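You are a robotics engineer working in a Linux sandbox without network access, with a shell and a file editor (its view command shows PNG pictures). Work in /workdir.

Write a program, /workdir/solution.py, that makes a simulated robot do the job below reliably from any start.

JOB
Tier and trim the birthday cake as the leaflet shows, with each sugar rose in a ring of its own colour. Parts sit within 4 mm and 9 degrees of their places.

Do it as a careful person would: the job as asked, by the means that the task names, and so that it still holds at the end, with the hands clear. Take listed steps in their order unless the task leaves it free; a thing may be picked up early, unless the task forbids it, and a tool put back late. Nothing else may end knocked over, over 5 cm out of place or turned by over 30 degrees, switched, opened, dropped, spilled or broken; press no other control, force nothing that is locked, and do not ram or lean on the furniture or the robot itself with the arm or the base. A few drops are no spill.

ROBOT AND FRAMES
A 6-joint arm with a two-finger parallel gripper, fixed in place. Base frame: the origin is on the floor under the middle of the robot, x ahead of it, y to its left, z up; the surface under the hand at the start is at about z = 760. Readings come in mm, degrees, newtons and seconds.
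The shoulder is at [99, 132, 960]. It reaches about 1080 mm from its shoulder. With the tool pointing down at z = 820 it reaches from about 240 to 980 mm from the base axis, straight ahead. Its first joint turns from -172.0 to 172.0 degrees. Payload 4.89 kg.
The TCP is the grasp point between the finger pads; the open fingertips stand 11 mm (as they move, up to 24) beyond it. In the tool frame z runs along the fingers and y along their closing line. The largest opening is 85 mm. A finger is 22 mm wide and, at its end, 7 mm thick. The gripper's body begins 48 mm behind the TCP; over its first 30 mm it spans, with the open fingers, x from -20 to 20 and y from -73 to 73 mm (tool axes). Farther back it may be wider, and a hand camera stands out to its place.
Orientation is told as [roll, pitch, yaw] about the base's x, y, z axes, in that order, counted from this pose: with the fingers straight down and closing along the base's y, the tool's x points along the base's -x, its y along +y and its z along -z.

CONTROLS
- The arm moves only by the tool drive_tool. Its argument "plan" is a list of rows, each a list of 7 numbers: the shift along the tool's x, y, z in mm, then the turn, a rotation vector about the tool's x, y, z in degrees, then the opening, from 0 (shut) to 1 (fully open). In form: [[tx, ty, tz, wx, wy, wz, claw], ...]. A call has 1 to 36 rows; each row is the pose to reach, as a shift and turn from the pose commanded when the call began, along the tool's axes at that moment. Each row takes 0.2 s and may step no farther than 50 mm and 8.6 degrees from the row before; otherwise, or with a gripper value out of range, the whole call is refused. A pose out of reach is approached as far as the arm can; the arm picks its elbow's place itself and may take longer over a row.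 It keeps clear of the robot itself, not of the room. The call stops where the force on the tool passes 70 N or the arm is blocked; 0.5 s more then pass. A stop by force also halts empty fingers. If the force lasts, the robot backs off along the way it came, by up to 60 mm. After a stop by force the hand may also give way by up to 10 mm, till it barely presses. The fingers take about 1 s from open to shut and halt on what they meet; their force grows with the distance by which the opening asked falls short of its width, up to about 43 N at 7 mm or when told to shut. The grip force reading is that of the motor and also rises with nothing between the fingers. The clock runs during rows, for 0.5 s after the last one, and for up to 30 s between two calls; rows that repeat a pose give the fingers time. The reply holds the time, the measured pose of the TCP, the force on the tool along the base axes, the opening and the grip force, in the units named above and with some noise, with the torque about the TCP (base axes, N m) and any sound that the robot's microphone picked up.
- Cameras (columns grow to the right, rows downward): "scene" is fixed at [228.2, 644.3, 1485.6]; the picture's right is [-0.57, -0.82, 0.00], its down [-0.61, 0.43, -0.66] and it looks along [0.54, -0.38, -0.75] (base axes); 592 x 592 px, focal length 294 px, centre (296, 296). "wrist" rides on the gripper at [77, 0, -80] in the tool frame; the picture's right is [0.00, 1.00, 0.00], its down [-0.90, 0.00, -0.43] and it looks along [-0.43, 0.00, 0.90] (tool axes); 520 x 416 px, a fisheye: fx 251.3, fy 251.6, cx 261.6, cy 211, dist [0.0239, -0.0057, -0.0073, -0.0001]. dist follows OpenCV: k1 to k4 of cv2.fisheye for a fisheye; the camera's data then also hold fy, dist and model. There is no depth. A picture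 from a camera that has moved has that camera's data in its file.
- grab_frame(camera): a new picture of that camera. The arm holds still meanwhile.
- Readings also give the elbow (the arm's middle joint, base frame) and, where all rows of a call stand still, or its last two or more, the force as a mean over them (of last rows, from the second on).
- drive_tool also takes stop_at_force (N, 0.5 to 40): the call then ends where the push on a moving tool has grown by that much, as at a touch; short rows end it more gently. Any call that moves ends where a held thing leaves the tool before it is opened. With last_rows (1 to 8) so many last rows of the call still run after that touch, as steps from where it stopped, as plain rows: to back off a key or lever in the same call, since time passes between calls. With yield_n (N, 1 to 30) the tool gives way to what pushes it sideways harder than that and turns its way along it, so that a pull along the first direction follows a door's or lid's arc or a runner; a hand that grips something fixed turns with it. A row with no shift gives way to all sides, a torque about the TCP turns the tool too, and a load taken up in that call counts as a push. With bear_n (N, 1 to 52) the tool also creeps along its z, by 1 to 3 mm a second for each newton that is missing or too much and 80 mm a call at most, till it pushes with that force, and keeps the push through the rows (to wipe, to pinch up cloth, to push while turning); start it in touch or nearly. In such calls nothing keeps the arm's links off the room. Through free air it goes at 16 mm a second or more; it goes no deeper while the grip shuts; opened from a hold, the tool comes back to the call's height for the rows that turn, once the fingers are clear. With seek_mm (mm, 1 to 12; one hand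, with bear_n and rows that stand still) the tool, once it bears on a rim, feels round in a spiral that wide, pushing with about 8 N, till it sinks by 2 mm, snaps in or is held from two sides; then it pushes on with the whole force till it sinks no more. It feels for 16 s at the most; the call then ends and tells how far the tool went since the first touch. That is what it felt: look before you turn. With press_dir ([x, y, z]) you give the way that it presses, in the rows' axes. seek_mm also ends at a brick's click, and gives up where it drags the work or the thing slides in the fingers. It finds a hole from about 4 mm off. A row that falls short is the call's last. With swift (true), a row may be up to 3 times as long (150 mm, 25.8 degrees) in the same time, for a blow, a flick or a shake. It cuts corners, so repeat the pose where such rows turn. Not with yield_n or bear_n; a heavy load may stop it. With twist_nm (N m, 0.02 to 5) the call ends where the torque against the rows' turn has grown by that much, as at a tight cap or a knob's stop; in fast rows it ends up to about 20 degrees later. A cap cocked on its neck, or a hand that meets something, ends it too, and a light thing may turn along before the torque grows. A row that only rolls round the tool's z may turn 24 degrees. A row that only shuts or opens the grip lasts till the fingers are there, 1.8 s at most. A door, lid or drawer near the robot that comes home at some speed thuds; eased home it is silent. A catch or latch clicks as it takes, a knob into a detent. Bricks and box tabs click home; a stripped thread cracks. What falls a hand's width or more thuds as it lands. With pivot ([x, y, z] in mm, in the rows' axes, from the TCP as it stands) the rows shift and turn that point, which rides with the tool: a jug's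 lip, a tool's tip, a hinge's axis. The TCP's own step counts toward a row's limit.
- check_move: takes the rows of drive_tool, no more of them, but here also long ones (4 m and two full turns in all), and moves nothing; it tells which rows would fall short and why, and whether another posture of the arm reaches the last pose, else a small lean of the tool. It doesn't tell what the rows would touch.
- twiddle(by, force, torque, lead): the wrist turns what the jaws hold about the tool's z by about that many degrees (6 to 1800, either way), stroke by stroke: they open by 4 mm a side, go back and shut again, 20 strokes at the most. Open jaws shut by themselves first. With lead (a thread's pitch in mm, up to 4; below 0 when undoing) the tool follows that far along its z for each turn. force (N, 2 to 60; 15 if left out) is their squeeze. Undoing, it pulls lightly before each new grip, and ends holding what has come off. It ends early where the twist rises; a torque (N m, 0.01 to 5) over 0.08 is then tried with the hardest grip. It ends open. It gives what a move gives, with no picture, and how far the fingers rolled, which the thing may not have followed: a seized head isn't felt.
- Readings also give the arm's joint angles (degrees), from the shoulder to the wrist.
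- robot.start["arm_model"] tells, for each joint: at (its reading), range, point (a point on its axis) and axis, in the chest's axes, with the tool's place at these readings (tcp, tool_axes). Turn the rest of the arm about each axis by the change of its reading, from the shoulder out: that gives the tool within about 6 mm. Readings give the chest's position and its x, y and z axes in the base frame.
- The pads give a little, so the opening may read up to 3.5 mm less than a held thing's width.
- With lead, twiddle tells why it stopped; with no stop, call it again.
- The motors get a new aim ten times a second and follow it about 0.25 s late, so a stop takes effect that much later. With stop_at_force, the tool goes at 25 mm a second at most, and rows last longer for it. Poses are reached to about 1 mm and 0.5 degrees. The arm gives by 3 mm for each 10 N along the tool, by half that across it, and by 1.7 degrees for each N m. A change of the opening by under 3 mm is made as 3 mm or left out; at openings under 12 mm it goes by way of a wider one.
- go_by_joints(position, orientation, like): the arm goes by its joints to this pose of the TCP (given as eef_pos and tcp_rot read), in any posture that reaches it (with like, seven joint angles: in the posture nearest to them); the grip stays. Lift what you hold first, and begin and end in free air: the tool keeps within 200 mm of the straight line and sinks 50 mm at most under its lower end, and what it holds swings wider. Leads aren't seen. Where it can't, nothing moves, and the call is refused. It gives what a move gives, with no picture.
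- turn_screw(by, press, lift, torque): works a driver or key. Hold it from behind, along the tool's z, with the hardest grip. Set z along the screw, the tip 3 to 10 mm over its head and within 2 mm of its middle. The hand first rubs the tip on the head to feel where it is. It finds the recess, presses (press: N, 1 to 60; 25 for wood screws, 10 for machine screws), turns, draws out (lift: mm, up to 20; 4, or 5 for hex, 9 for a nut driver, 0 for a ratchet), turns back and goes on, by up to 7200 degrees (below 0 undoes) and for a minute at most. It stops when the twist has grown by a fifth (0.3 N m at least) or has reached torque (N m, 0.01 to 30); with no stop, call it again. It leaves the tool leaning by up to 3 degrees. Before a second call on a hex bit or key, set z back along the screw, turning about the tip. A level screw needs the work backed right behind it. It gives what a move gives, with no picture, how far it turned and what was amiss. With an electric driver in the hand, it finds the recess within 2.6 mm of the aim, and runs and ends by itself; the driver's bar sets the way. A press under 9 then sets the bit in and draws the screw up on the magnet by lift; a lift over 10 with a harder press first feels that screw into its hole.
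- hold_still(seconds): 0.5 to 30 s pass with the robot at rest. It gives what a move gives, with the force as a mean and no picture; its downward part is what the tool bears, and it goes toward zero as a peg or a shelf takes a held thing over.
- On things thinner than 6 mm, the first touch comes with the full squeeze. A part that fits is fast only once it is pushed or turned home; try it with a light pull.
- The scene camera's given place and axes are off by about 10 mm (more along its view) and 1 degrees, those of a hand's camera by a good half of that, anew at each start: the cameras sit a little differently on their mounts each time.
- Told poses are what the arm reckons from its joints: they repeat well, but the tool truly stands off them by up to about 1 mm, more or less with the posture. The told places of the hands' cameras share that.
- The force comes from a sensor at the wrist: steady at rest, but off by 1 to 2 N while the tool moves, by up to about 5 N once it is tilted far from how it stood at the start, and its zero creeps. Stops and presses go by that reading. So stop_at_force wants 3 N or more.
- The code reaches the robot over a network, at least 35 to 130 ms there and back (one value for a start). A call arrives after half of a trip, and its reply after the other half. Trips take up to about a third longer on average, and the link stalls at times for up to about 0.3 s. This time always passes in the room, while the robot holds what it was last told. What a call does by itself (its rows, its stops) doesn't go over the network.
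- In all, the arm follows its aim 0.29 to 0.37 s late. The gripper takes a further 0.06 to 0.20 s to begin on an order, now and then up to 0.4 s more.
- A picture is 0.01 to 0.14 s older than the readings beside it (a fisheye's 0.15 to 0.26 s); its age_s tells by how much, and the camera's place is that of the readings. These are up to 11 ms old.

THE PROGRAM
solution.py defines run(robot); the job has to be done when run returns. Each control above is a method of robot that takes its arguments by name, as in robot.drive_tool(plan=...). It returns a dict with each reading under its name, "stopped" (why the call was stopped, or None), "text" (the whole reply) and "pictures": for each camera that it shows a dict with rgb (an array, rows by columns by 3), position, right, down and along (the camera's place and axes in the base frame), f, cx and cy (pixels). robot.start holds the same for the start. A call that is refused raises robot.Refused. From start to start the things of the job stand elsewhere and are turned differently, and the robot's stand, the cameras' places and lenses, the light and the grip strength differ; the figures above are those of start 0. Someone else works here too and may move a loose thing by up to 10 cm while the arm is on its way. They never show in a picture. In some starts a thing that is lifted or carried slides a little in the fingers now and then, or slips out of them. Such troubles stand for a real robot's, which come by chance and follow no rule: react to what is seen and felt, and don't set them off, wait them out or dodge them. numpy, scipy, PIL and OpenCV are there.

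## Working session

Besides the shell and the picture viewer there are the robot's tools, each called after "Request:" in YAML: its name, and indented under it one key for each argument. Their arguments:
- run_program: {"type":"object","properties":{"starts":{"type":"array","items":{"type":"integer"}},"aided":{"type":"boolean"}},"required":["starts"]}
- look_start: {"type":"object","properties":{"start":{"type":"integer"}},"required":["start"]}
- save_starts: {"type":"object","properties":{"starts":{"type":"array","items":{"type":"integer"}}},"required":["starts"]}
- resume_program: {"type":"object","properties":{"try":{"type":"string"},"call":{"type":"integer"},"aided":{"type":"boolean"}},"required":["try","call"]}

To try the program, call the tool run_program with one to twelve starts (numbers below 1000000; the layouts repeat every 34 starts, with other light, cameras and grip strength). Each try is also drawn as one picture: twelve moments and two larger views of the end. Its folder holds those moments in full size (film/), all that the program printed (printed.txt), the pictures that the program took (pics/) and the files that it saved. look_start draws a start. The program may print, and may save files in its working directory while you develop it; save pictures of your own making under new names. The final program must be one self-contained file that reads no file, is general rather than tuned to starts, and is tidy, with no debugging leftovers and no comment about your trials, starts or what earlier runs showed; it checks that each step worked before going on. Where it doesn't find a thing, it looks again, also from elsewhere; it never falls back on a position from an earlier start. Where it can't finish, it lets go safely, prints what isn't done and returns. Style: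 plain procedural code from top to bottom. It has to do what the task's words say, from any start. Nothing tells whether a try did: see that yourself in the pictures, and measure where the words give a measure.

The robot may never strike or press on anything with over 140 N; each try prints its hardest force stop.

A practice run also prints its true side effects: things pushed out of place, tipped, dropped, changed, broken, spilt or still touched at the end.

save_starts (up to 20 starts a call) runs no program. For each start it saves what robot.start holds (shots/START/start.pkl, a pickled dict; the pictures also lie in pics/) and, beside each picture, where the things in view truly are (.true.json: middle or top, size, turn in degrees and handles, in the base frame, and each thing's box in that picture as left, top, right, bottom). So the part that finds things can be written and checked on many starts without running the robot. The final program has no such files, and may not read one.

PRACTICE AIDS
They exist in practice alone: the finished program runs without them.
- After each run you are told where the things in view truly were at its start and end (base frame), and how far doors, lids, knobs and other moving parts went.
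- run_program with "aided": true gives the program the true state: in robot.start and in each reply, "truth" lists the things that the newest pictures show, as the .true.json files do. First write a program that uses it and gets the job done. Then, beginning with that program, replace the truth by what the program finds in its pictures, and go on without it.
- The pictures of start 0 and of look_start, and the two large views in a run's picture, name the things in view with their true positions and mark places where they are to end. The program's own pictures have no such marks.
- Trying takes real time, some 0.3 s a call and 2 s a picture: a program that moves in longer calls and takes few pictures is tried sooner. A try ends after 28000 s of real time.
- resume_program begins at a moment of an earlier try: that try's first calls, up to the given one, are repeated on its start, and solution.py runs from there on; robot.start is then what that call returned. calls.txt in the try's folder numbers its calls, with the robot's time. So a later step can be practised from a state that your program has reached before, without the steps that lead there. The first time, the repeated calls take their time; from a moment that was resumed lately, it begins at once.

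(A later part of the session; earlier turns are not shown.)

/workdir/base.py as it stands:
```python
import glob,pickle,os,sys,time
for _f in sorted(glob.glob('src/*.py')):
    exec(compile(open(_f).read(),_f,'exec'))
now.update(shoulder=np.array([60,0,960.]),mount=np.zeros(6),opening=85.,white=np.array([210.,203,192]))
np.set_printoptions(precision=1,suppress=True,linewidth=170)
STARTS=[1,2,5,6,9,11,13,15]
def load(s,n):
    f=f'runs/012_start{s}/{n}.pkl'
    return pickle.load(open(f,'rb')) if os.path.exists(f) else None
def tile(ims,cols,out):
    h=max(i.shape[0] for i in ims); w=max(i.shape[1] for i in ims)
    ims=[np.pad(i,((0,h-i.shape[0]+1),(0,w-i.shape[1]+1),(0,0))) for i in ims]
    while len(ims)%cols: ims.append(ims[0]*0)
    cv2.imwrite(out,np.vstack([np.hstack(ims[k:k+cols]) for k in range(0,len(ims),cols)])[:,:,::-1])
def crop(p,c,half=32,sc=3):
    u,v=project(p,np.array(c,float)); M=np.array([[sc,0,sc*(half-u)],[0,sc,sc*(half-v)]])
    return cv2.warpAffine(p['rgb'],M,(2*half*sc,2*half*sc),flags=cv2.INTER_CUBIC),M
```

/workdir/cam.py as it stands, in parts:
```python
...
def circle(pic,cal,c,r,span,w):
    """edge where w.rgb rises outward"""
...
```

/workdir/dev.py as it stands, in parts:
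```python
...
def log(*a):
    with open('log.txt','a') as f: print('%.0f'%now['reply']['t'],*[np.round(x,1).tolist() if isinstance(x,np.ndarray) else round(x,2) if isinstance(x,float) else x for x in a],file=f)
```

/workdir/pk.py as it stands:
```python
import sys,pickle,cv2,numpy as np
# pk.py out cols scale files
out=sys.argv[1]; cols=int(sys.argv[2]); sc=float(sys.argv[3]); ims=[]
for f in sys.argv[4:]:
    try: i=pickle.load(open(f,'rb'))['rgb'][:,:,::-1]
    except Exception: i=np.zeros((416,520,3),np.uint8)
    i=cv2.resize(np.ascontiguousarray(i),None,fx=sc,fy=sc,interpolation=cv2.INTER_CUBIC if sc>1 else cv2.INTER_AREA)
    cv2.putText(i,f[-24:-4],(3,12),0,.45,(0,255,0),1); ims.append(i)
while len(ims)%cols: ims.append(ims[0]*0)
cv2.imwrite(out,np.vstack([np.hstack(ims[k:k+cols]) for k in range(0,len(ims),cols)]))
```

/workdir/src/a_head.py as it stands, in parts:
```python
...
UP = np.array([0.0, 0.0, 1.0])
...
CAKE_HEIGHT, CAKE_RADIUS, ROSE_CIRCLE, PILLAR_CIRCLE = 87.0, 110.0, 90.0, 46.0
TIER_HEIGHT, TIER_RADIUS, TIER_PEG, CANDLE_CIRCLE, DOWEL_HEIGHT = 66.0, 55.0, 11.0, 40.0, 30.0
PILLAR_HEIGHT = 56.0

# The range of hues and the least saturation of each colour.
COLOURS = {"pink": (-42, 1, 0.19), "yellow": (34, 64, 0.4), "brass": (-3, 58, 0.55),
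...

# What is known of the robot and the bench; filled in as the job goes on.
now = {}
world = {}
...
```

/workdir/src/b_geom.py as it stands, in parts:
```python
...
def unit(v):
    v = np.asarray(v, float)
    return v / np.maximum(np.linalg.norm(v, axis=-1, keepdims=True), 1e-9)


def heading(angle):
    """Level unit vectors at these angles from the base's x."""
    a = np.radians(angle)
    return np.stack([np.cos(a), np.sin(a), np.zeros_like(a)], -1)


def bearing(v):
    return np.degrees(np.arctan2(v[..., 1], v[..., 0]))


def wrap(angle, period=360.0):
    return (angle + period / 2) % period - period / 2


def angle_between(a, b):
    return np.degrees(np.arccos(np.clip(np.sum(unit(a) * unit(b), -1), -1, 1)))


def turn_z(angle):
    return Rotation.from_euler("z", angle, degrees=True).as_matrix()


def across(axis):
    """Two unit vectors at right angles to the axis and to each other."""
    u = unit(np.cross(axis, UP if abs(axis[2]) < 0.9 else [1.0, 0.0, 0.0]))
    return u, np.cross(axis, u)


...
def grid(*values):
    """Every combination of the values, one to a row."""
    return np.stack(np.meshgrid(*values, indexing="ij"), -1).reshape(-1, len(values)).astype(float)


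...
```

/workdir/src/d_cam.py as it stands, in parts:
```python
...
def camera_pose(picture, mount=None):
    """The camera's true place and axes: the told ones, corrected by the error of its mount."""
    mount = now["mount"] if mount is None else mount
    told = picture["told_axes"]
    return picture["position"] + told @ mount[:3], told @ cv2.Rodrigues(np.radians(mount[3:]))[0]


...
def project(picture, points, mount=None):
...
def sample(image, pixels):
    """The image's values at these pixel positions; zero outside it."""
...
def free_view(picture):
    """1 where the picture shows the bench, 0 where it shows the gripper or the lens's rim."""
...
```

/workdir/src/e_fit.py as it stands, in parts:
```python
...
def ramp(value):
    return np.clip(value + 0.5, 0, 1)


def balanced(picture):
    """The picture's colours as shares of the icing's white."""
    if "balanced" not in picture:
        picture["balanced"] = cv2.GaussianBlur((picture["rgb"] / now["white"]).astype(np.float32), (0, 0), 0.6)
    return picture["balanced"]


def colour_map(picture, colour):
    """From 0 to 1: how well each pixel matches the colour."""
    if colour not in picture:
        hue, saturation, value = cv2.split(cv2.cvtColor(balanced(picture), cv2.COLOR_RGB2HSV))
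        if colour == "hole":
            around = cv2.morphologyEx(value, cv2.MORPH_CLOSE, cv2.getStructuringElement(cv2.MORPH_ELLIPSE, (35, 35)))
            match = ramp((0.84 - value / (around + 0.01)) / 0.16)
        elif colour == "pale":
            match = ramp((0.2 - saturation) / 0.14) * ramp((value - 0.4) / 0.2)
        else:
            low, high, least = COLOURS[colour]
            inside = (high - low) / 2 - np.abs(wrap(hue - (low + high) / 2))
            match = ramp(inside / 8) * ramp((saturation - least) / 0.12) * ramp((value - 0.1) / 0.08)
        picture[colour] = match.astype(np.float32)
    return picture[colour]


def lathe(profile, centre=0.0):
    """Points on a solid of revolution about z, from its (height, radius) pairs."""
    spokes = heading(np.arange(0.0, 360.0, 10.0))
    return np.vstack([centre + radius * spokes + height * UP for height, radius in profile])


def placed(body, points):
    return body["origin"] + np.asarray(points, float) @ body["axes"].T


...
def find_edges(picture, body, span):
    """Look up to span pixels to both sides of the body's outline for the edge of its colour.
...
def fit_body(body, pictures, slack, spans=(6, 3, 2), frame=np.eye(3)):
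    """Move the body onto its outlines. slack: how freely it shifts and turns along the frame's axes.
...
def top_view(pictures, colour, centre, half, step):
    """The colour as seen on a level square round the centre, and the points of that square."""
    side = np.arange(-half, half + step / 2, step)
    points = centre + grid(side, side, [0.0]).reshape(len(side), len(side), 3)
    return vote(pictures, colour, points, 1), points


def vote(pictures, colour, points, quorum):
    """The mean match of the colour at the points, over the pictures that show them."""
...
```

```bash
cd /workdir && cat > src/f_shapes.py <<'E'


# ---------------------------------------------------------------- the things' shapes

# A part's origin is where it rests on its seat; heights run from there along its axis.
# outline: (height, radius) of what is coloured.  rods: (from, to, radius) of its whole bulk.
# tip: how far it goes into its seat.  grips: (height, width, lowest and highest for the pads).
SHAPES = {
    "rose": dict(outline=[(0, 10.5), (5, 13.3), (14.5, 13.8), (19.3, 9)], middle=9.7, tip=21.0,
                 rods=[(9.7, 9.7, 14.6), (-18, 0, 3.2)], grips=[(9.7, 27.2, -99, 99), (-12, 6.3, -99, -2)]),
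    "bell": dict(outline=[(0, 19), (2, 19), (37, 14), (42, 11.5), (50.5, 2)], middle=24.0, tip=DOWEL_HEIGHT,
                 rods=[(14, 34, 14.5), (1, 1, 19), (44, 48, 4)], grips=[(27, 28.4, 9, 99)]),
    "candle": dict(outline=[(7, 5.5), (20, 5.5), (33, 5.5), (46, 5.5), (59, 5.5)], middle=33.0, tip=18.0,
                   rods=[(4, 58, 6), (3.5, 3.5, 7.5), (-16, 0, 2.5)], grips=[(48, 10.8, 10, 99)]),
    "pillar": dict(outline=[(PILLAR_HEIGHT, 5.0)], middle=50.0, tip=49.0,
                   rods=[(8, 48, 12.5), (-43, 0, 6)], grips=[(50, 23.3, 8, 99)]),
}


def make_part(kind, colour, origin, axis=UP):
    shape = SHAPES[kind]
    return dict(kind=kind, colour=colour, origin=np.array(origin, float), middle=shape["middle"],
                axes=np.column_stack([*across(axis), axis]), pieces=[(colour, lathe(shape["outline"]))])


def middle_of(part):
    return placed(part, part["middle"] * UP)


def make_cake(origin):
    """The top of the bottom tier: its rings, pink and yellow in turn."""
    rings = [("pink ring" if k % 2 else "yellow ring", lathe([(0, 9.9)], ROSE_CIRCLE * heading(45.0 * k)))
             for k in range(8)]
    return dict(origin=np.array(origin, float), axes=np.eye(3), pieces=rings)


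def make_tier(origin):
    """The top of the top tier: its blue rings, which lie over its pegs."""
    rings = [("blue ring", lathe([(0, 8.0)], CANDLE_CIRCLE * heading(45.0 + 90 * k))) for k in range(4)]
    return dict(origin=np.array(origin, float), axes=np.eye(3), pieces=rings)
E
cat > src/g_find.py <<'E'


# ---------------------------------------------------------------- finding the things

def find_blobs(pictures, colour, centre, half, heights, blur):
    """The places where the pictures agree on a lump of the colour, the surest first."""
    side = np.arange(-half, half + 1, 3.0)
    points = (centre * [1, 1, 0] + grid(side, side, heights)).reshape(len(side), len(side), len(heights), 3)
    score = ndimage.gaussian_filter(vote(pictures, colour, points, 2), blur / 3, mode="nearest")
    score, points = score[score > 0.52], points[score > 0.52]
    blobs = []
    while len(score) and len(blobs) < 12:
        blobs.append(points[score.argmax()])
        rest = np.linalg.norm(points - blobs[-1], axis=1) > 23
        score, points = score[rest], points[rest]
    return blobs


def pin_evidence(pictures, head, ways):
    """From 0 to 1, for each way: how clearly a pale pin stands out from a rose's head along it."""
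    total, count = 0.0, 0.0
    for picture in pictures:
        sight = unit(head - camera_pose(picture)[0])
        spine = np.arange(12.0, 27.0, 2.0)[:, None] * ways[:, None]
        side = unit(np.cross(ways, sight))[:, None, None]
        pixels = project(picture, head + spine[:, :, None] + np.array([-4.8, -1.5, 1.5, 4.8])[:, None] * side)
        rgb = np.log(sample(balanced(picture), pixels) + 0.15)
        contrast = np.tanh(np.linalg.norm(rgb[:, :, [1, 2]] - rgb[:, :, [0, 3]], axis=-1) / 0.3)
        pale = sample(colour_map(picture, "pale"), pixels[:, :, 1:3])
        hidden = (spine @ sight > 0) & (np.linalg.norm(np.cross(spine, sight), axis=-1) < 15)
        seen = sample(free_view(picture), pixels).min(-1) * ~hidden
        total, count = total + np.sum(seen * np.sqrt(np.prod(contrast * pale, -1)), 1), count + seen.sum(1)
    return total / (count + 4)


def fit_rose(pictures, colour, head):
    """A rose round this spot: its head by the outline, its axis by the pin."""
    rose = make_part("rose", colour, head - SHAPES["rose"]["middle"] * UP)
    slopes = grid(np.arange(0, 360, 3), np.arange(-90, 91, 3))
    ways = np.cos(np.radians(slopes[:, 1:])) * heading(slopes[:, 0]) + np.sin(np.radians(slopes[:, 1:])) * UP
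    for spans in (6, 3), (3, 2):
        rose = fit_body(rose, pictures, [4, 4, 4, 0, 0, 0], spans)
        head = middle_of(rose)
        room = head[2] - floor_under(head)
        ways = ways[ways[:, 2] * 30 > -room - 2]
        evidence = pin_evidence(pictures, head, ways)
        standing = room > 22 and evidence.max() < 0.5 or ways[evidence.argmax(), 2] < -0.85
        axis = UP if standing else -unit(evidence ** 12 @ ways + 1e-20 * ways[evidence.argmax()])
        rose = dict(make_part("rose", colour, head - rose["middle"] * axis, axis), pin=evidence.max())
        ways = ways[angle_between(ways, ways[evidence.argmax()]) < 20]
    return fit_body(rose, pictures, [2, 2, 2, 0, 0, 0], (2,))


def floor_under(point):
    """The height of the bench, or of the bottom tier where that lies under the point."""
    top = world["cake"]["origin"]
    return top[2] if np.hypot(*(point - top)[:2]) < CAKE_RADIUS else world["table"]


def find_trimmings(pictures, centre, half):
    """The roses, the bell and the candles on the bench within half of the centre."""
    table, parts = world["table"], []
    for spot in find_blobs(pictures, "blue", centre, half, table + np.arange(52, 65, 3), 2):
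        parts.append(fit_body(make_part("candle", "blue", spot - 33 * UP), pictures, [4, 4, 6, 0, 0, 0]))
    for colour in "yellow", "pink":
        for spot in find_blobs(pictures, colour, centre, half, table + np.arange(6, 55, 3), 5):
            if np.hypot(*(spot - world["cake"]["origin"])[:2]) < CAKE_RADIUS + 25:
                continue
            bell = fit_body(make_part("bell", "brass", [*spot[:2], table + 3]), pictures, [4, 4, 3, 0, 0, 0])
            parts.append(bell if colour == "yellow" and bell["match"] > 0.6 else dict(fit_rose(pictures, colour, spot),bm=bell["match"]))
    kept = []
    for part in sorted(parts, key=lambda part: (part["kind"] != "bell", -part["match"])):
        if part["match"] > 0.2 and all(np.linalg.norm(middle_of(part) - middle_of(k))> 18 for k in kept):
            kept.append(part)
    return kept


def find_tray(pictures, centre):
    """The purple tray: its middle, and its axes with x along its long side and away from the robot."""
    view, points = top_view(pictures, "purple", np.array([*centre[:2], world["table"] + 11]), 260, 1.5)
    labels, count = ndimage.label(cv2.morphologyEx(np.uint8(view > 0.5), cv2.MORPH_CLOSE, np.ones((9, 9))))
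    if count == 0:
        return None
    spread = points[labels == np.bincount(labels.ravel())[1:].argmax() + 1][:, :2].astype(np.float32)
    middle, size, turn = cv2.minAreaRect(spread)
    turn = wrap(turn if size[0] > size[1] else turn + 90, 180)
    return dict(origin=np.array([*middle, world["table"]]), axes=turn_z(turn), size=sorted(size))
E
cat >> base.py <<'E'
def setup(s):
    m,w,c=pickle.load(open('cals.pkl','rb'))[s]
    now.update(mount=m,white=w); world.clear(); world.update(cake=c,table=c['origin'][2]-CAKE_HEIGHT); return c['origin']
def truths(pics):
    T={}
    for p in pics:
        for t in p['truth']: T[tuple(t['centre'])]=t
    return list(T.values())
CH={'rose':-0.6,'bell':25.3,'candle':21.0,'pillar':3.5}
def compare(parts,T,quiet=False):
    used=set()
    for q in parts:
        c=placed(q,CH[q['kind']]*UP); d=[np.linalg.norm(c-t['centre']) for t in T]; k=int(np.argmin(d)); t=T[k]; used.add(k)
        tilt=angle_between(q['axes'][:,2],UP)
        bad=q['kind'] not in t['name'] or d[k]>2.5 or abs(tilt-t['tilt'])>5
        if bad or not quiet: print('  ','BAD' if bad else '   ',q['kind'],q['colour'],t['name'].split()[1],c-t['centre'],'z',t['centre'][2],'tilt %.0f/%d m%.2f pin%.2f bm%.2f'%(tilt,t['tilt'],q['match'],q.get('pin',0),q.get('bm',0)))
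    return used
E
cat > x5.py <<'E'
exec(open('base.py').read())
for s in STARTS:
    C=setup(s); pics=[load(s,f's{k}') for k in range(4)]; pics=[p for p in pics if p]
    t=time.time(); parts=find_trimmings(pics,C+[40,-340,0],260); T=truths(pics); tr=find_tray(pics,C+[0,-290,0])
    print(s,len(pics),'pics',len(parts),'%.1fs'%(time.time()-t),'tray',tr['origin']-C,'%.1f'%bearing(tr['axes'][:,0]),np.array(tr['size']),'min match',min(round(q['match'],2) for q in parts))
    used=compare(parts,T,s!=1)
    for k,t in enumerate(T):
        if k not in used and t['name'].split()[1] in('rose','bell','candle'): print('   MISSED',t['name'],t['centre'],t['tilt'])
    print('   cand',*[((np.array(t['centre'])-tr['origin'])@tr['axes'])[:2] for t in T if 'candle' in t['name']],'blk',*[((np.array(t['centre'])-tr['origin'])@tr['axes'])[:2] for t in T if t['centre'][2]==789 and 'rose' in t['name']])
E
python x5.py
```

```text
1 4 pics 13 3.3s tray [  -4.  -291.3  -87. ] -0.4 [240.1 279.3] min match 0.75
       bell brass bell [ 0.8  0.  -2.2] z 789.0 tilt 0/0 m0.77 pin0.00 bm0.00
   BAD candle blue rose [-34.7 -25.4  22. ] z 784.0 tilt 0/0 m0.98 pin0.00 bm0.00
   BAD candle blue rose [-34.2  28.8  22.2] z 784.0 tilt 0/0 m0.98 pin0.00 bm0.00
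       rose pink rose [-0.5 -0.1  0. ] z 780.0 tilt 0/0 m0.98 pin0.43 bm0.00
       rose yellow rose [-0.1 -0.7 -1. ] z 789.0 tilt 0/0 m0.97 pin0.44 bm0.39
       rose yellow rose [ 0.4 -1.7  0.3] z 789.0 tilt 0/0 m0.97 pin0.18 bm0.45
       rose pink rose [-0.4 -1.6  0.2] z 789.0 tilt 0/0 m0.95 pin0.30 bm0.04
       rose pink rose [ 0.6 -0.3 -0.5] z 784.0 tilt 141/140 m0.91 pin0.85 bm0.05
   BAD candle blue candle [ -0.6 -54.1  -1.9] z 807.0 tilt 0/0 m0.91 pin0.00 bm0.00
       candle blue candle [-0.2  0.1 -2.1] z 807.0 tilt 0/0 m0.89 pin0.00 bm0.00
       rose pink rose [-0.2 -1.7  0.3] z 789.0 tilt 0/0 m0.86 pin0.21 bm0.00
       rose yellow rose [ 0.3 -0.2  0.5] z 784.0 tilt 0/0 m0.86 pin0.31 bm0.42
       rose yellow rose [-0.2 -1.2 -0.3] z 792.0 tilt 0/0 m0.75 pin0.37 bm0.31
   cand [95.5 81.2] blk [-94.5  83. ] [-94.8 -25. ] [-95.2  29. ] [-39.5  82.4]
2 4 pics 13 3.3s tray [  -3.9 -290.4  -87. ] -0.6 [240.9 278.8] min match 0.56
   BAD bell brass bell [ 0.1  1.  -3. ] z 789.0 tilt 0/0 m0.73 pin0.00 bm0.00
   BAD candle blue bell [55.9 26.7 15.9] z 789.0 tilt 0/0 m0.98 pin0.00 bm0.00
   BAD candle blue bell [ 54.8 -27.7  16.7] z 789.0 tilt 0/0 m0.98 pin0.00 bm0.00
   BAD candle blue candle [ -0.6 -53.5  -1.3] z 807.0 tilt 0/0 m0.92 pin0.00 bm0.00
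   BAD rose pink rose [ 0.6 -0.1  1.9] z 777.0 tilt 95/88 m0.82 pin0.78 bm0.11
   BAD rose yellow rose [-0.5  0.2  3.4] z 780.0 tilt 126/140 m0.56 pin0.65 bm0.11
   cand [95.6 79.9] blk [-94.4  80.8] [-95.3 -27.2] [-94.8  26.8] [-39.4  80.4]
5 4 pics 13 2.9s tray [   1.9 -302.8  -87. ] 0.9 [240.2 278.9] min match 0.59
   BAD candle blue rose [ 79.3 -15.   22.8] z 784.0 tilt 0/0 m0.98 pin0.00 bm0.00
   BAD candle blue bell [ 48.4 -27.9  17.8] z 789.0 tilt 0/0 m0.98 pin0.00 bm0.00
   BAD candle blue candle [ -0.5 -54.2   0.3] z 807.0 tilt 0/0 m0.93 pin0.00 bm0.00
   BAD rose yellow rose [ -3.7  -1.8 -10.2] z 780.0 tilt 67/140 m0.85 pin0.25 bm0.40
   BAD rose pink rose [-1.1  0.  -2.7] z 780.0 tilt 178/180 m0.59 pin0.37 bm0.00
   cand [96.3 80.7] blk [-93.7  81.6] [-39.5  26.7] [-40.2 -81.3] [-38.7  80.7]
6 4 pics 13 3.0s tray [  -7.8 -302.4  -87. ] -2.2 [240.  279.1] min match 0.64
   BAD candle blue rose [ 69.9 -53.2  21.6] z 784.0 tilt 0/0 m0.98 pin0.00 bm0.00
   BAD candle blue rose [72.   0.9 21.2] z 784.0 tilt 0/0 m0.98 pin0.00 bm0.00
   BAD candle blue candle [ -2.6 -55.   -1.7] z 807.0 tilt 0/0 m0.94 pin0.00 bm0.00
   BAD rose pink rose [-0.  -2.1  2.5] z 780.0 tilt 136/140 m0.64 pin0.69 bm0.00
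   cand [96.4 82.3] blk [-93.8  83.1] [-94.7 -25. ] [-39.7  29.1] [-94.8  29. ] [-38.8  83.2]
9 4 pics 13 3.1s tray [  -4.2 -290.5  -87. ] 0.0 [240.  280.5] min match 0.57
   BAD candle blue rose [58.9  4.3 22.3] z 784.0 tilt 0/0 m0.98 pin0.00 bm0.00
   BAD candle blue bell [78.5 -1.5 17. ] z 789.0 tilt 0/0 m0.98 pin0.00 bm0.00
   BAD rose pink rose [ -5.4   8.  -11.2] z 780.0 tilt 84/180 m0.93 pin0.37 bm0.00
   BAD candle blue candle [ -1.  -53.6  -0. ] z 807.0 tilt 0/0 m0.92 pin0.00 bm0.00
   cand [96.7 79.5] blk [-93.3  82.5] [-38.3  81.5]
11 4 pics 12 2.9s tray [   7.7 -290.5  -87. ] -1.4 [240.9 256.5] min match 0.67
   BAD candle blue rose [94.5 -8.6 22.9] z 784.0 tilt 0/0 m0.98 pin0.00 bm0.00
   BAD candle blue bell [ 66.6 -29.7  17.7] z 789.0 tilt 0/0 m0.98 pin0.00 bm0.00
   BAD candle blue candle [ -0.9 -55.7   0.8] z 807.0 tilt 0/0 m0.94 pin0.00 bm0.00
   BAD rose pink rose [-1.4 -3.   1.1] z 780.0 tilt 180/180 m0.67 pin0.65 bm0.02
   MISSED sugar rose [460.0, -195.0, 777.0] 88
   cand [82.6 82.8] blk [-107.3   80.1] [-105.6  -27.9] [-52.   27.5] [-52.4  81.5]
13 4 pics 14 3.0s tray [  -3.1 -291.4  -87. ] -0.5 [239.9 277.7] min match 0.21
   BAD candle blue bell [74.9  6.4 18.1] z 789.0 tilt 0/0 m0.98 pin0.00 bm0.00
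   BAD candle blue rose [ 79.2 -20.5  22.6] z 784.0 tilt 0/0 m0.94 pin0.00 bm0.00
   BAD candle blue candle [ -0.2 -54.1  -0.2] z 807.0 tilt 0/0 m0.91 pin0.00 bm0.00
   BAD rose yellow bell [-0.4 -1.4 -3.1] z 789.0 tilt 0/0 m0.75 pin0.28 bm0.43
   BAD rose pink rose [-0.8 -2.4  3.2] z 773.0 tilt 95/88 m0.64 pin0.57 bm0.00
   BAD rose yellow rose [-5.2 -7.4 -9.9] z 780.0 tilt 78/180 m0.46 pin0.34 bm0.09
   BAD rose pink rose [-37.   -4.  -13.8] z 773.0 tilt 93/88 m0.21 pin0.13 bm0.00
   cand [94.9 81.5] blk [-95.2  83. ] [-40.7  28.4] [-40.1  82.5] [-40.3 -25.6]
15 4 pics 13 2.8s tray [  -3.3 -291.1  -87. ] -0.8 [240.3 278.8] min match 0.69
   BAD bell brass bell [ 1.3 -1.7 -1.6] z 785.0 tilt 0/0 m0.81 pin0.00 bm0.00
   BAD candle blue bell [-98.5   0.4  20.7] z 785.0 tilt 0/0 m0.98 pin0.00 bm0.00
   BAD candle blue rose [89.5  9.5 21.9] z 784.0 tilt 0/0 m0.98 pin0.00 bm0.00
   BAD candle blue candle [  0.5 -54.2  -1.4] z 807.0 tilt 0/0 m0.92 pin0.00 bm0.00
   cand [94.2 81.4] blk [-95.9  81.8] [-40.9  81.6] [-40.4 -26.4]
```

```bash
cd /workdir && cat >> base.py <<'E'
def overlay(p,body,half=40,sc=4,extra=None):
    c=placed(body,body.get('middle',0)*UP); im,M=crop(p,c,half,sc); e=find_edges(p,body,3)
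    for r,uv in zip(e,project(p,placed(body,e[:,:3]))):
        cv2.circle(im,tuple(int(round(x)) for x in M@[*uv,1]),1,(0,255,0) if r[7]>.35 and abs(r[8])<1.6 else (255,0,0),-1)
    if 'kind' in body:
        uv=project(p,placed(body,-SHAPES[body['kind']]['tip']*UP)); cv2.circle(im,tuple(int(round(x)) for x in M@[*uv,1]),2,(0,0,255),-1)
    return im
E
cat > x6.py <<'E'
exec(open('base.py').read())
ims=[]
for s in (1,6,13,15):
    C=setup(s); L=load(s,'L'); i=len(L)-1; t=L[i]
    pics=[p for p in [load(s,f'r{i}_{k}') for k in range(3)] if p]
    b=make_part('bell','brass',[*t['centre'][:2],t['foot_top_z'][0]]); b=fit_body(b,pics,[3,3,0,0,0,0]); print(t,b['origin'],b['match'])
    for p in pics[:3]+[load(s,'s0')]: ims.append(overlay(p,b,45,4))
tile(ims,4,'v/a.png')
E
python x6.py;  python pk.py v/b.png 4 0.8 runs/012_start{11,13}/s{0,1,2,3}.pkl
```

```text
{'name': 'cake bell', 'centre': [627.0, -11.0, 789.0], 'size': [38.0, 38.0, 51.0], 'yaw': -153.0, 'tilt': 0, 'foot_top_z': [764.0, 815.0]} [626.8 -11.2 764. ] 0.5804597701149425
{'name': 'cake bell', 'centre': [811.0, -36.0, 785.0], 'size': [38.0, 38.0, 51.0], 'yaw': -40.0, 'tilt': 0, 'foot_top_z': [760.0, 811.0]} [810.9 -37.4 760. ] 0.8353658536585366
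{'name': 'cake bell', 'centre': [615.0, -42.0, 789.0], 'size': [38.0, 38.0, 51.0], 'yaw': 47.0, 'tilt': 0, 'foot_top_z': [764.0, 815.0]} [615.2 -43.8 764. ] 0.4692737430167598
{'name': 'cake bell', 'centre': [790.0, 18.0, 785.0], 'size': [38.0, 38.0, 51.0], 'yaw': -149.0, 'tilt': 0, 'foot_top_z': [760.0, 811.0]} [790.5  16.9 760. ] 0.8113207547169812
```

View /workdir/v/a.png

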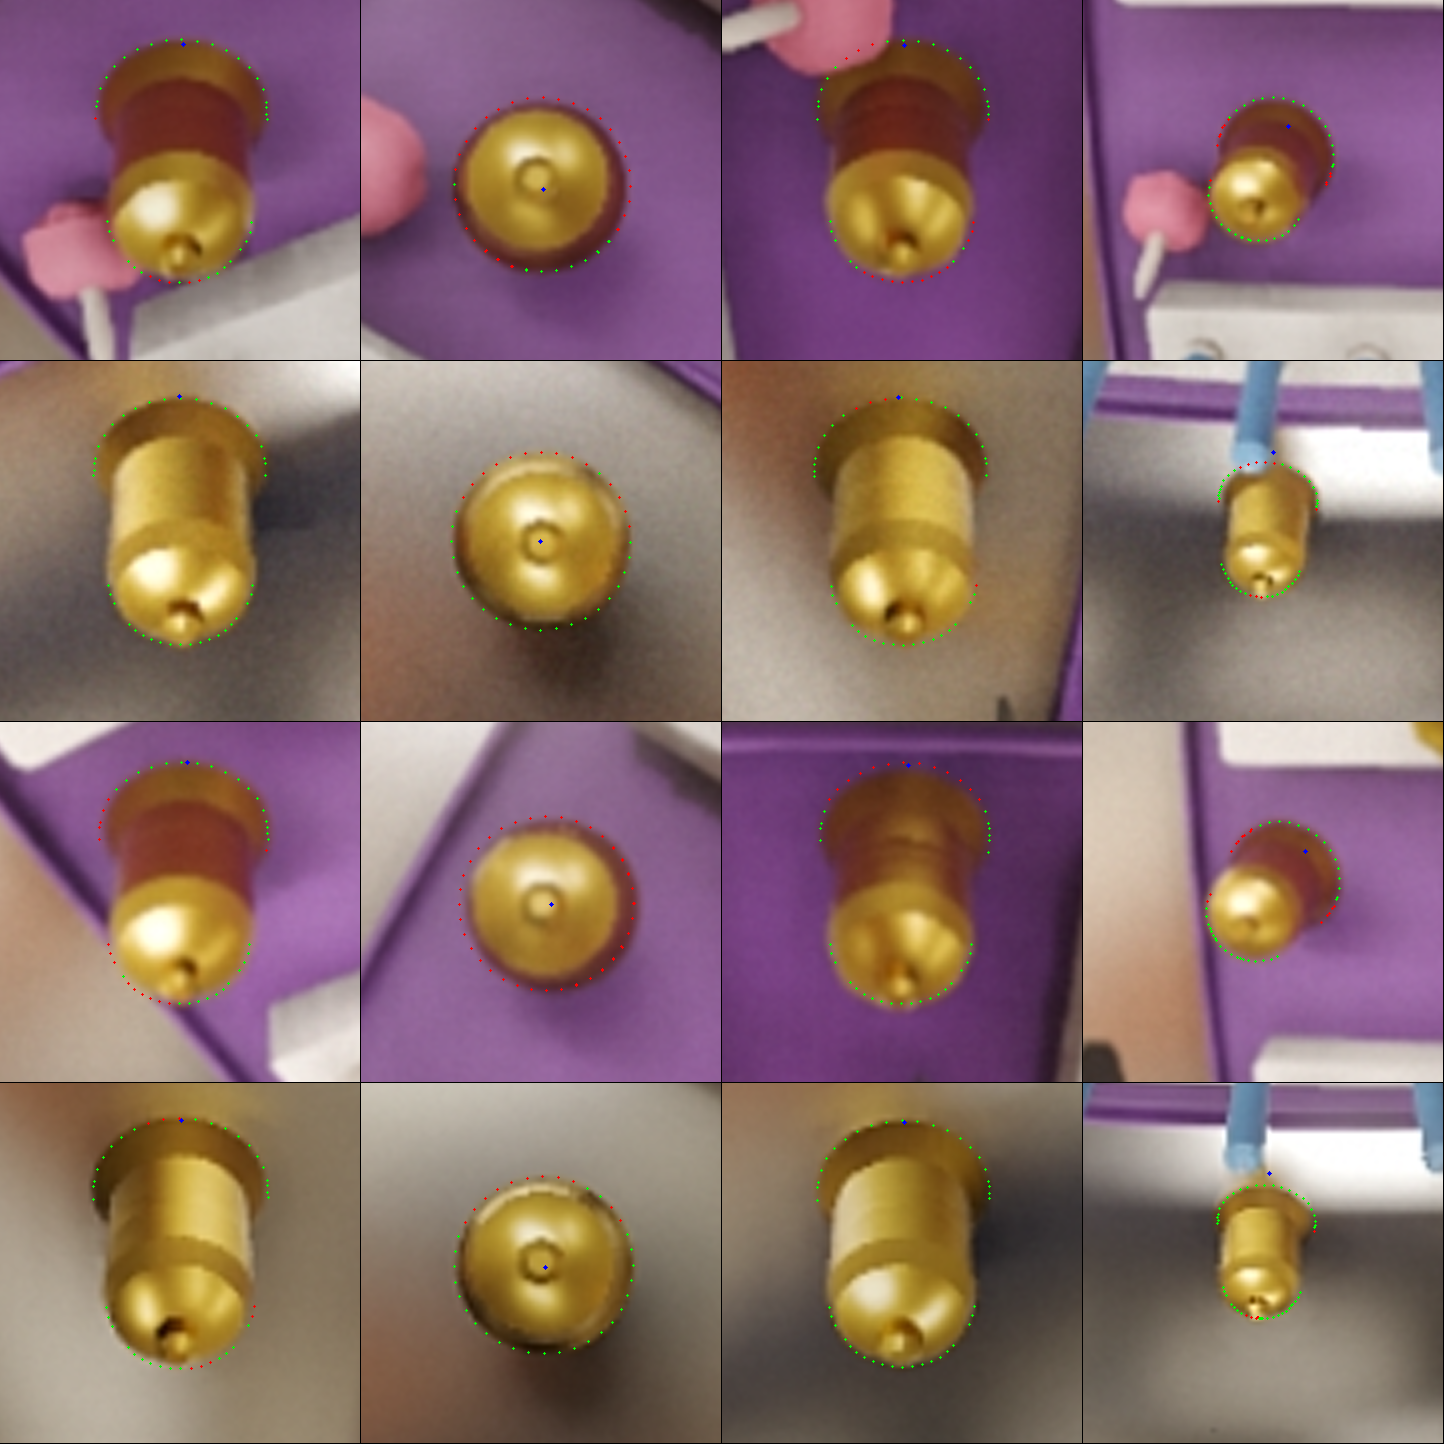

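View /workdir/v/b.png

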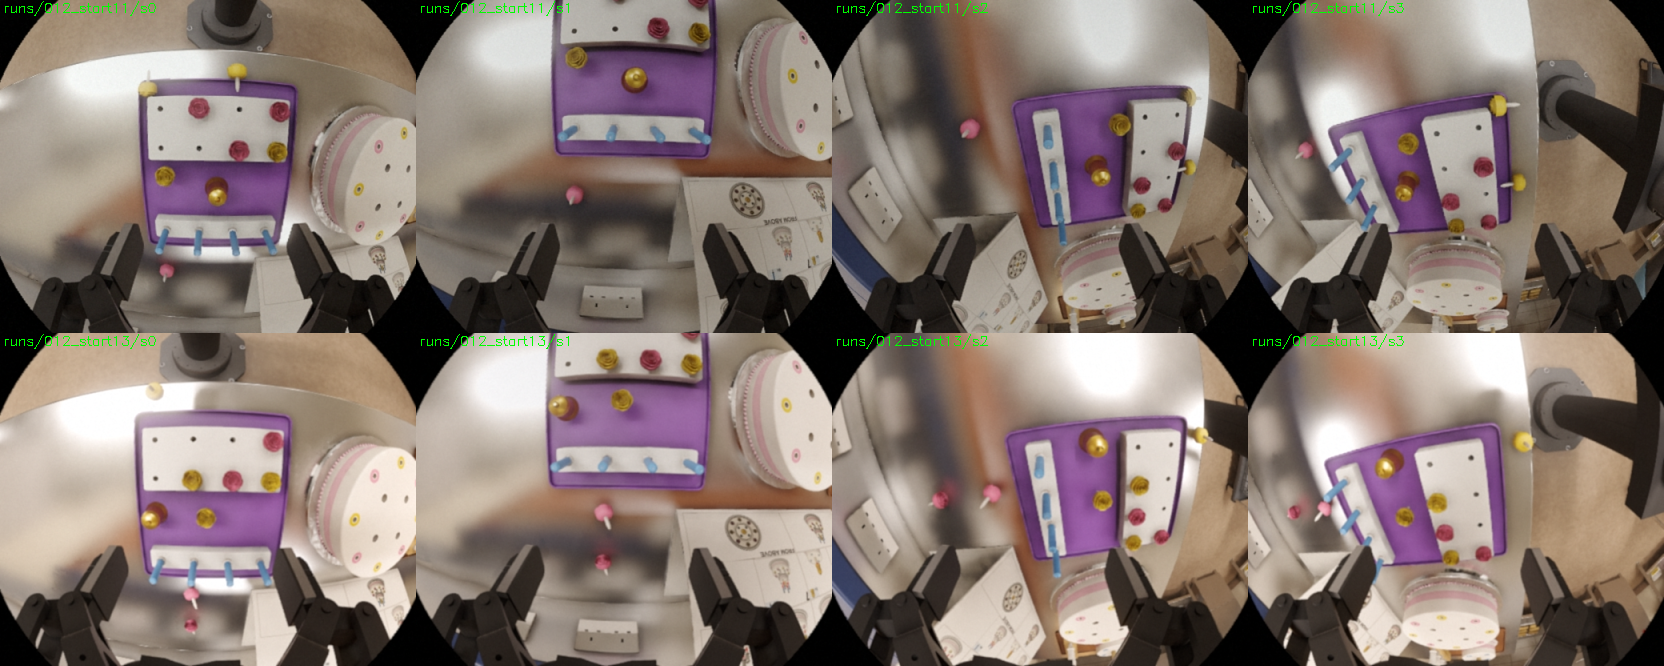

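```bash
cd /workdir && python - <<'E'
s=open('/workdir/src/a_head.py').read()
i=s.index('# The range of hues'); j=s.index('# What is known of')
s=s[:i]+'''# Each colour as ranges of (lowest hue, highest hue, least saturation).
COLOURS = {"pink": [(-42, 1, 0.19)], "yellow": [(34, 64, 0.5), (43, 66, 0.24)], "brass": [(-30, 58, 0.45)],
           "blue": [(-168, -141, 0.22)], "purple": [(-105, -62, 0.2)],
           "pink ring": [(-48, 4, 0.11)], "yellow ring": [(38, 70, 0.2)], "blue ring": [(-172, -138, 0.11)]}

'''+s[j:]
open('/workdir/src/a_head.py','w').write(s)
s=open('/workdir/src/e_fit.py').read()
i=s.index('            low, high, least = COLOURS'); j=s.index('        picture[colour] = match')
s=s[:i]+'''            match = ramp((value - 0.1) / 0.08) * np.max(
                [ramp(((high - low) / 2 - np.abs(wrap(hue - (low + high) / 2))) / 8) * ramp((saturation - least) / 0.12)
                 for low, high, least in COLOURS[colour]], 0)
'''+s[j:]
open('/workdir/src/e_fit.py','w').write(s)
s=open('/workdir/src/g_find.py').read()
i=s.index('    labels, count = ndimage.label'); j=s.index('    middle, size, turn')
s=s[:i]+'''    labels = ndimage.label(view > 0.5)[0]
    spread = points[(labels > 0) & (np.bincount(labels.ravel())[labels] > 100)][:, :2].astype(np.float32)
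    if len(spread) == 0:
        return None
'''+s[j:]
open('/workdir/src/g_find.py','w').write(s)
s=open('/workdir/base.py').read()
s=s.replace("        bad=q['kind']","        if q['kind']=='candle' and d[k]>8: continue\n        bad=q['kind']").replace("d[k]>2.5","d[k]>3")
open('/workdir/base.py','w').write(s)
E
sed -i '/cand.,/d; s/s!=1/True/' x5.py; python x5.py
cat > x7.py <<'E'
exec(open('base.py').read())
ims=[]
for s in STARTS:
    C=setup(s); L=load(s,'L'); print(s)
    for i,t in enumerate(L):
        pics=[p for p in [load(s,f'r{i}_{k}') for k in range(3)] if p]
        for sub in (pics,pics[:2],pics[1:]):
            if len(sub)<2: continue
            parts=find_trimmings(sub,np.array(t['centre']),30)
            parts=[q for q in parts if np.linalg.norm(middle_of(q)-t['centre'])<25]
            if not parts: print('   MISSED',t,len(sub))
            compare(parts,[t],sub is not pics)
            if sub is pics and parts and t['tilt']>5: ims+=[overlay(p,parts[0],40,2) for p in (pics+pics)[:3]]
tile(ims,9,'v/a.png')
E
python x7.py
```

```text
1 4 pics 13 3.2s tray [  -4.  -291.3  -87. ] -0.4 [240.1 279.3] min match 0.77
2 4 pics 13 3.4s tray [  -3.9 -290.4  -87. ] -0.6 [240.9 278.8] min match 0.74
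   BAD rose pink rose [ 0.6 -0.1  1.9] z 777.0 tilt 95/88 m0.82 pin0.78 bm0.23
   BAD rose yellow rose [-0.3  0.4  2.4] z 780.0 tilt 132/140 m0.74 pin0.66 bm0.15
5 4 pics 13 3.1s tray [   1.9 -302.8  -87. ] 0.9 [240.2 278.9] min match 0.59
6 4 pics 13 3.2s tray [  -7.8 -302.4  -87. ] -2.2 [240.  279.1] min match 0.64
   BAD rose pink rose [-0.  -2.1  2.5] z 780.0 tilt 136/140 m0.64 pin0.69 bm0.04
9 4 pics 13 3.5s tray [  -4.2 -290.5  -87. ] 0.0 [240.  280.5] min match 0.76
   BAD rose pink rose [ -5.4   8.  -11.2] z 780.0 tilt 84/180 m0.93 pin0.37 bm0.16
   BAD rose yellow rose [-0.4 -0.6  1.7] z 780.0 tilt 132/140 m0.76 pin0.67 bm0.13
11 4 pics 13 3.2s tray [  -3.6 -290.4  -87. ] -1.2 [241.  278.4] min match 0.57
   BAD rose pink rose [-1.4 -3.   1.1] z 780.0 tilt 180/180 m0.67 pin0.65 bm0.20
   BAD rose yellow rose [-0.7  0.2 -3.2] z 777.0 tilt 101/88 m0.57 pin0.51 bm0.21
13 4 pics 14 3.1s tray [  -3.1 -291.4  -87. ] -0.5 [239.9 277.7] min match 0.21
   BAD rose pink rose [-0.8 -2.4  3.2] z 773.0 tilt 95/88 m0.64 pin0.57 bm0.38
   BAD rose yellow rose [-5.6 -7.5 -8.9] z 780.0 tilt 73/180 m0.61 pin0.35 bm0.15
   BAD rose pink rose [-37.   -4.  -13.8] z 773.0 tilt 93/88 m0.21 pin0.13 bm0.37
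15 4 pics 13 2.9s tray [  -3.3 -291.1  -87. ] -0.8 [240.3 278.8] min match 0.69
1
       rose pink rose [ 0.8 -0.4 -0.5] z 784.0 tilt 139/140 m0.89 pin0.82 bm0.10
   BAD rose pink rose [-5.4  4.1 10.1] z 784.0 tilt 84/140 m0.35 pin0.58 bm0.04
       rose pink rose [-0.2 -0.2 -0.4] z 780.0 tilt 0/0 m0.94 pin0.15 bm0.36
       bell brass bell [ 0.4 -0.3 -1.7] z 789.0 tilt 0/0 m0.86 pin0.00 bm0.00
2
       rose pink rose [ 0.9  0.4 -0.2] z 777.0 tilt 93/88 m0.95 pin0.85 bm0.11
   BAD rose pink rose [ 0.9  0.2 -0.6] z 777.0 tilt 94/88 m0.93 pin0.79 bm0.16
       rose yellow rose [-0.   0.1  0.2] z 780.0 tilt 140/140 m0.78 pin0.46 bm0.24
       rose pink rose [ 0.5 -0.1 -0.2] z 780.0 tilt 0/0 m0.95 pin0.16 bm0.33
       bell brass bell [ 0.2  0.4 -1.2] z 789.0 tilt 0/0 m0.93 pin0.00 bm0.00
5
       rose pink rose [-0.3  0.2  0.4] z 780.0 tilt 179/180 m0.81 pin0.67 bm0.08
       rose yellow rose [-0.1 -0.   0.1] z 780.0 tilt 140/140 m0.88 pin0.43 bm0.18
   BAD rose yellow rose [ -3.7  14.6 -11.1] z 780.0 tilt 70/140 m0.76 pin0.28 bm0.28
       rose yellow rose [ 0.2 -0.3  1.1] z 784.0 tilt 0/0 m0.95 pin0.03 bm0.35
       bell brass bell [ 0.1  0.4 -0.5] z 789.0 tilt 0/0 m0.95 pin0.00 bm0.00
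6
       rose pink rose [-0.2 -1.5 -0.6] z 780.0 tilt 141/140 m0.79 pin0.84 bm0.13
       rose yellow rose [-0.1 -2.   0.7] z 780.0 tilt 0/0 m0.92 pin0.20 bm0.38
       bell brass bell [ 0.  -1.3 -0.4] z 785.0 tilt 0/0 m0.76 pin0.00 bm0.00
   BAD rose yellow bell [  1.1 -21.2 -10.3] z 785.0 tilt 0/0 m0.22 pin0.24 bm0.05
   BAD rose yellow bell [-17.7   7.4  -9.6] z 785.0 tilt 0/0 m0.28 pin0.25 bm0.12
9
       rose pink rose [-0.4 -0.3  0.1] z 780.0 tilt 179/180 m0.81 pin0.63 bm0.16
       rose yellow rose [-0.1  0.2  0. ] z 780.0 tilt 141/140 m0.88 pin0.77 bm0.14
       rose pink rose [-0.6  0.1 -1.1] z 780.0 tilt 0/0 m0.92 pin0.17 bm0.32
       bell brass bell [-0.1  0.6 -0.5] z 789.0 tilt 0/0 m0.95 pin0.00 bm0.00
11
       rose pink rose [-1.3 -2.   0.3] z 780.0 tilt 179/180 m0.83 pin0.69 bm0.11
       rose yellow rose [-0.3 -0.6 -0.4] z 775.0 tilt 92/96 m0.93 pin0.84 bm0.07
       rose yellow rose [ 0.1 -0.9  0.5] z 777.0 tilt 89/88 m0.93 pin0.83 bm0.23
       rose yellow rose [-0.2 -1.3  0.7] z 784.0 tilt 0/0 m0.95 pin0.12 bm0.40
       bell brass bell [ 0.4 -0.7 -0.7] z 789.0 tilt 0/0 m0.91 pin0.00 bm0.00
13
       rose pink rose [ 0.9 -2.2  0.4] z 773.0 tilt 89/88 m0.80 pin0.70 bm0.18
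       rose pink rose [-0.3 -0.1  0.8] z 780.0 tilt 142/140 m0.87 pin0.82 bm0.19
       rose yellow rose [-0.4 -0.7  1.1] z 780.0 tilt 180/180 m0.82 pin0.51 bm0.18
       rose yellow rose [-0.3 -0.4  0.8] z 784.0 tilt 0/0 m0.85 pin0.14 bm0.37
       bell brass bell [ 0.5 -0.7 -0.2] z 789.0 tilt 0/0 m0.82 pin0.00 bm0.00
15
       rose pink rose [ 0.6 -0.8 -0.4] z 780.0 tilt 140/140 m0.89 pin0.81 bm0.09
       rose pink rose [ 0.1 -0.2 -0.2] z 780.0 tilt 179/180 m0.74 pin0.68 bm0.14
       rose pink rose [ 1.  -0.4  0.1] z 780.0 tilt 0/0 m0.93 pin0.28 bm0.39
       bell brass bell [ 0.9 -1.1 -1.2] z 785.0 tilt 0/0 m0.80 pin0.00 bm0.00
   BAD rose yellow bell [  0.5 -21.4  -9.7] z 785.0 tilt 0/0 m0.24 pin0.21 bm0.11
```

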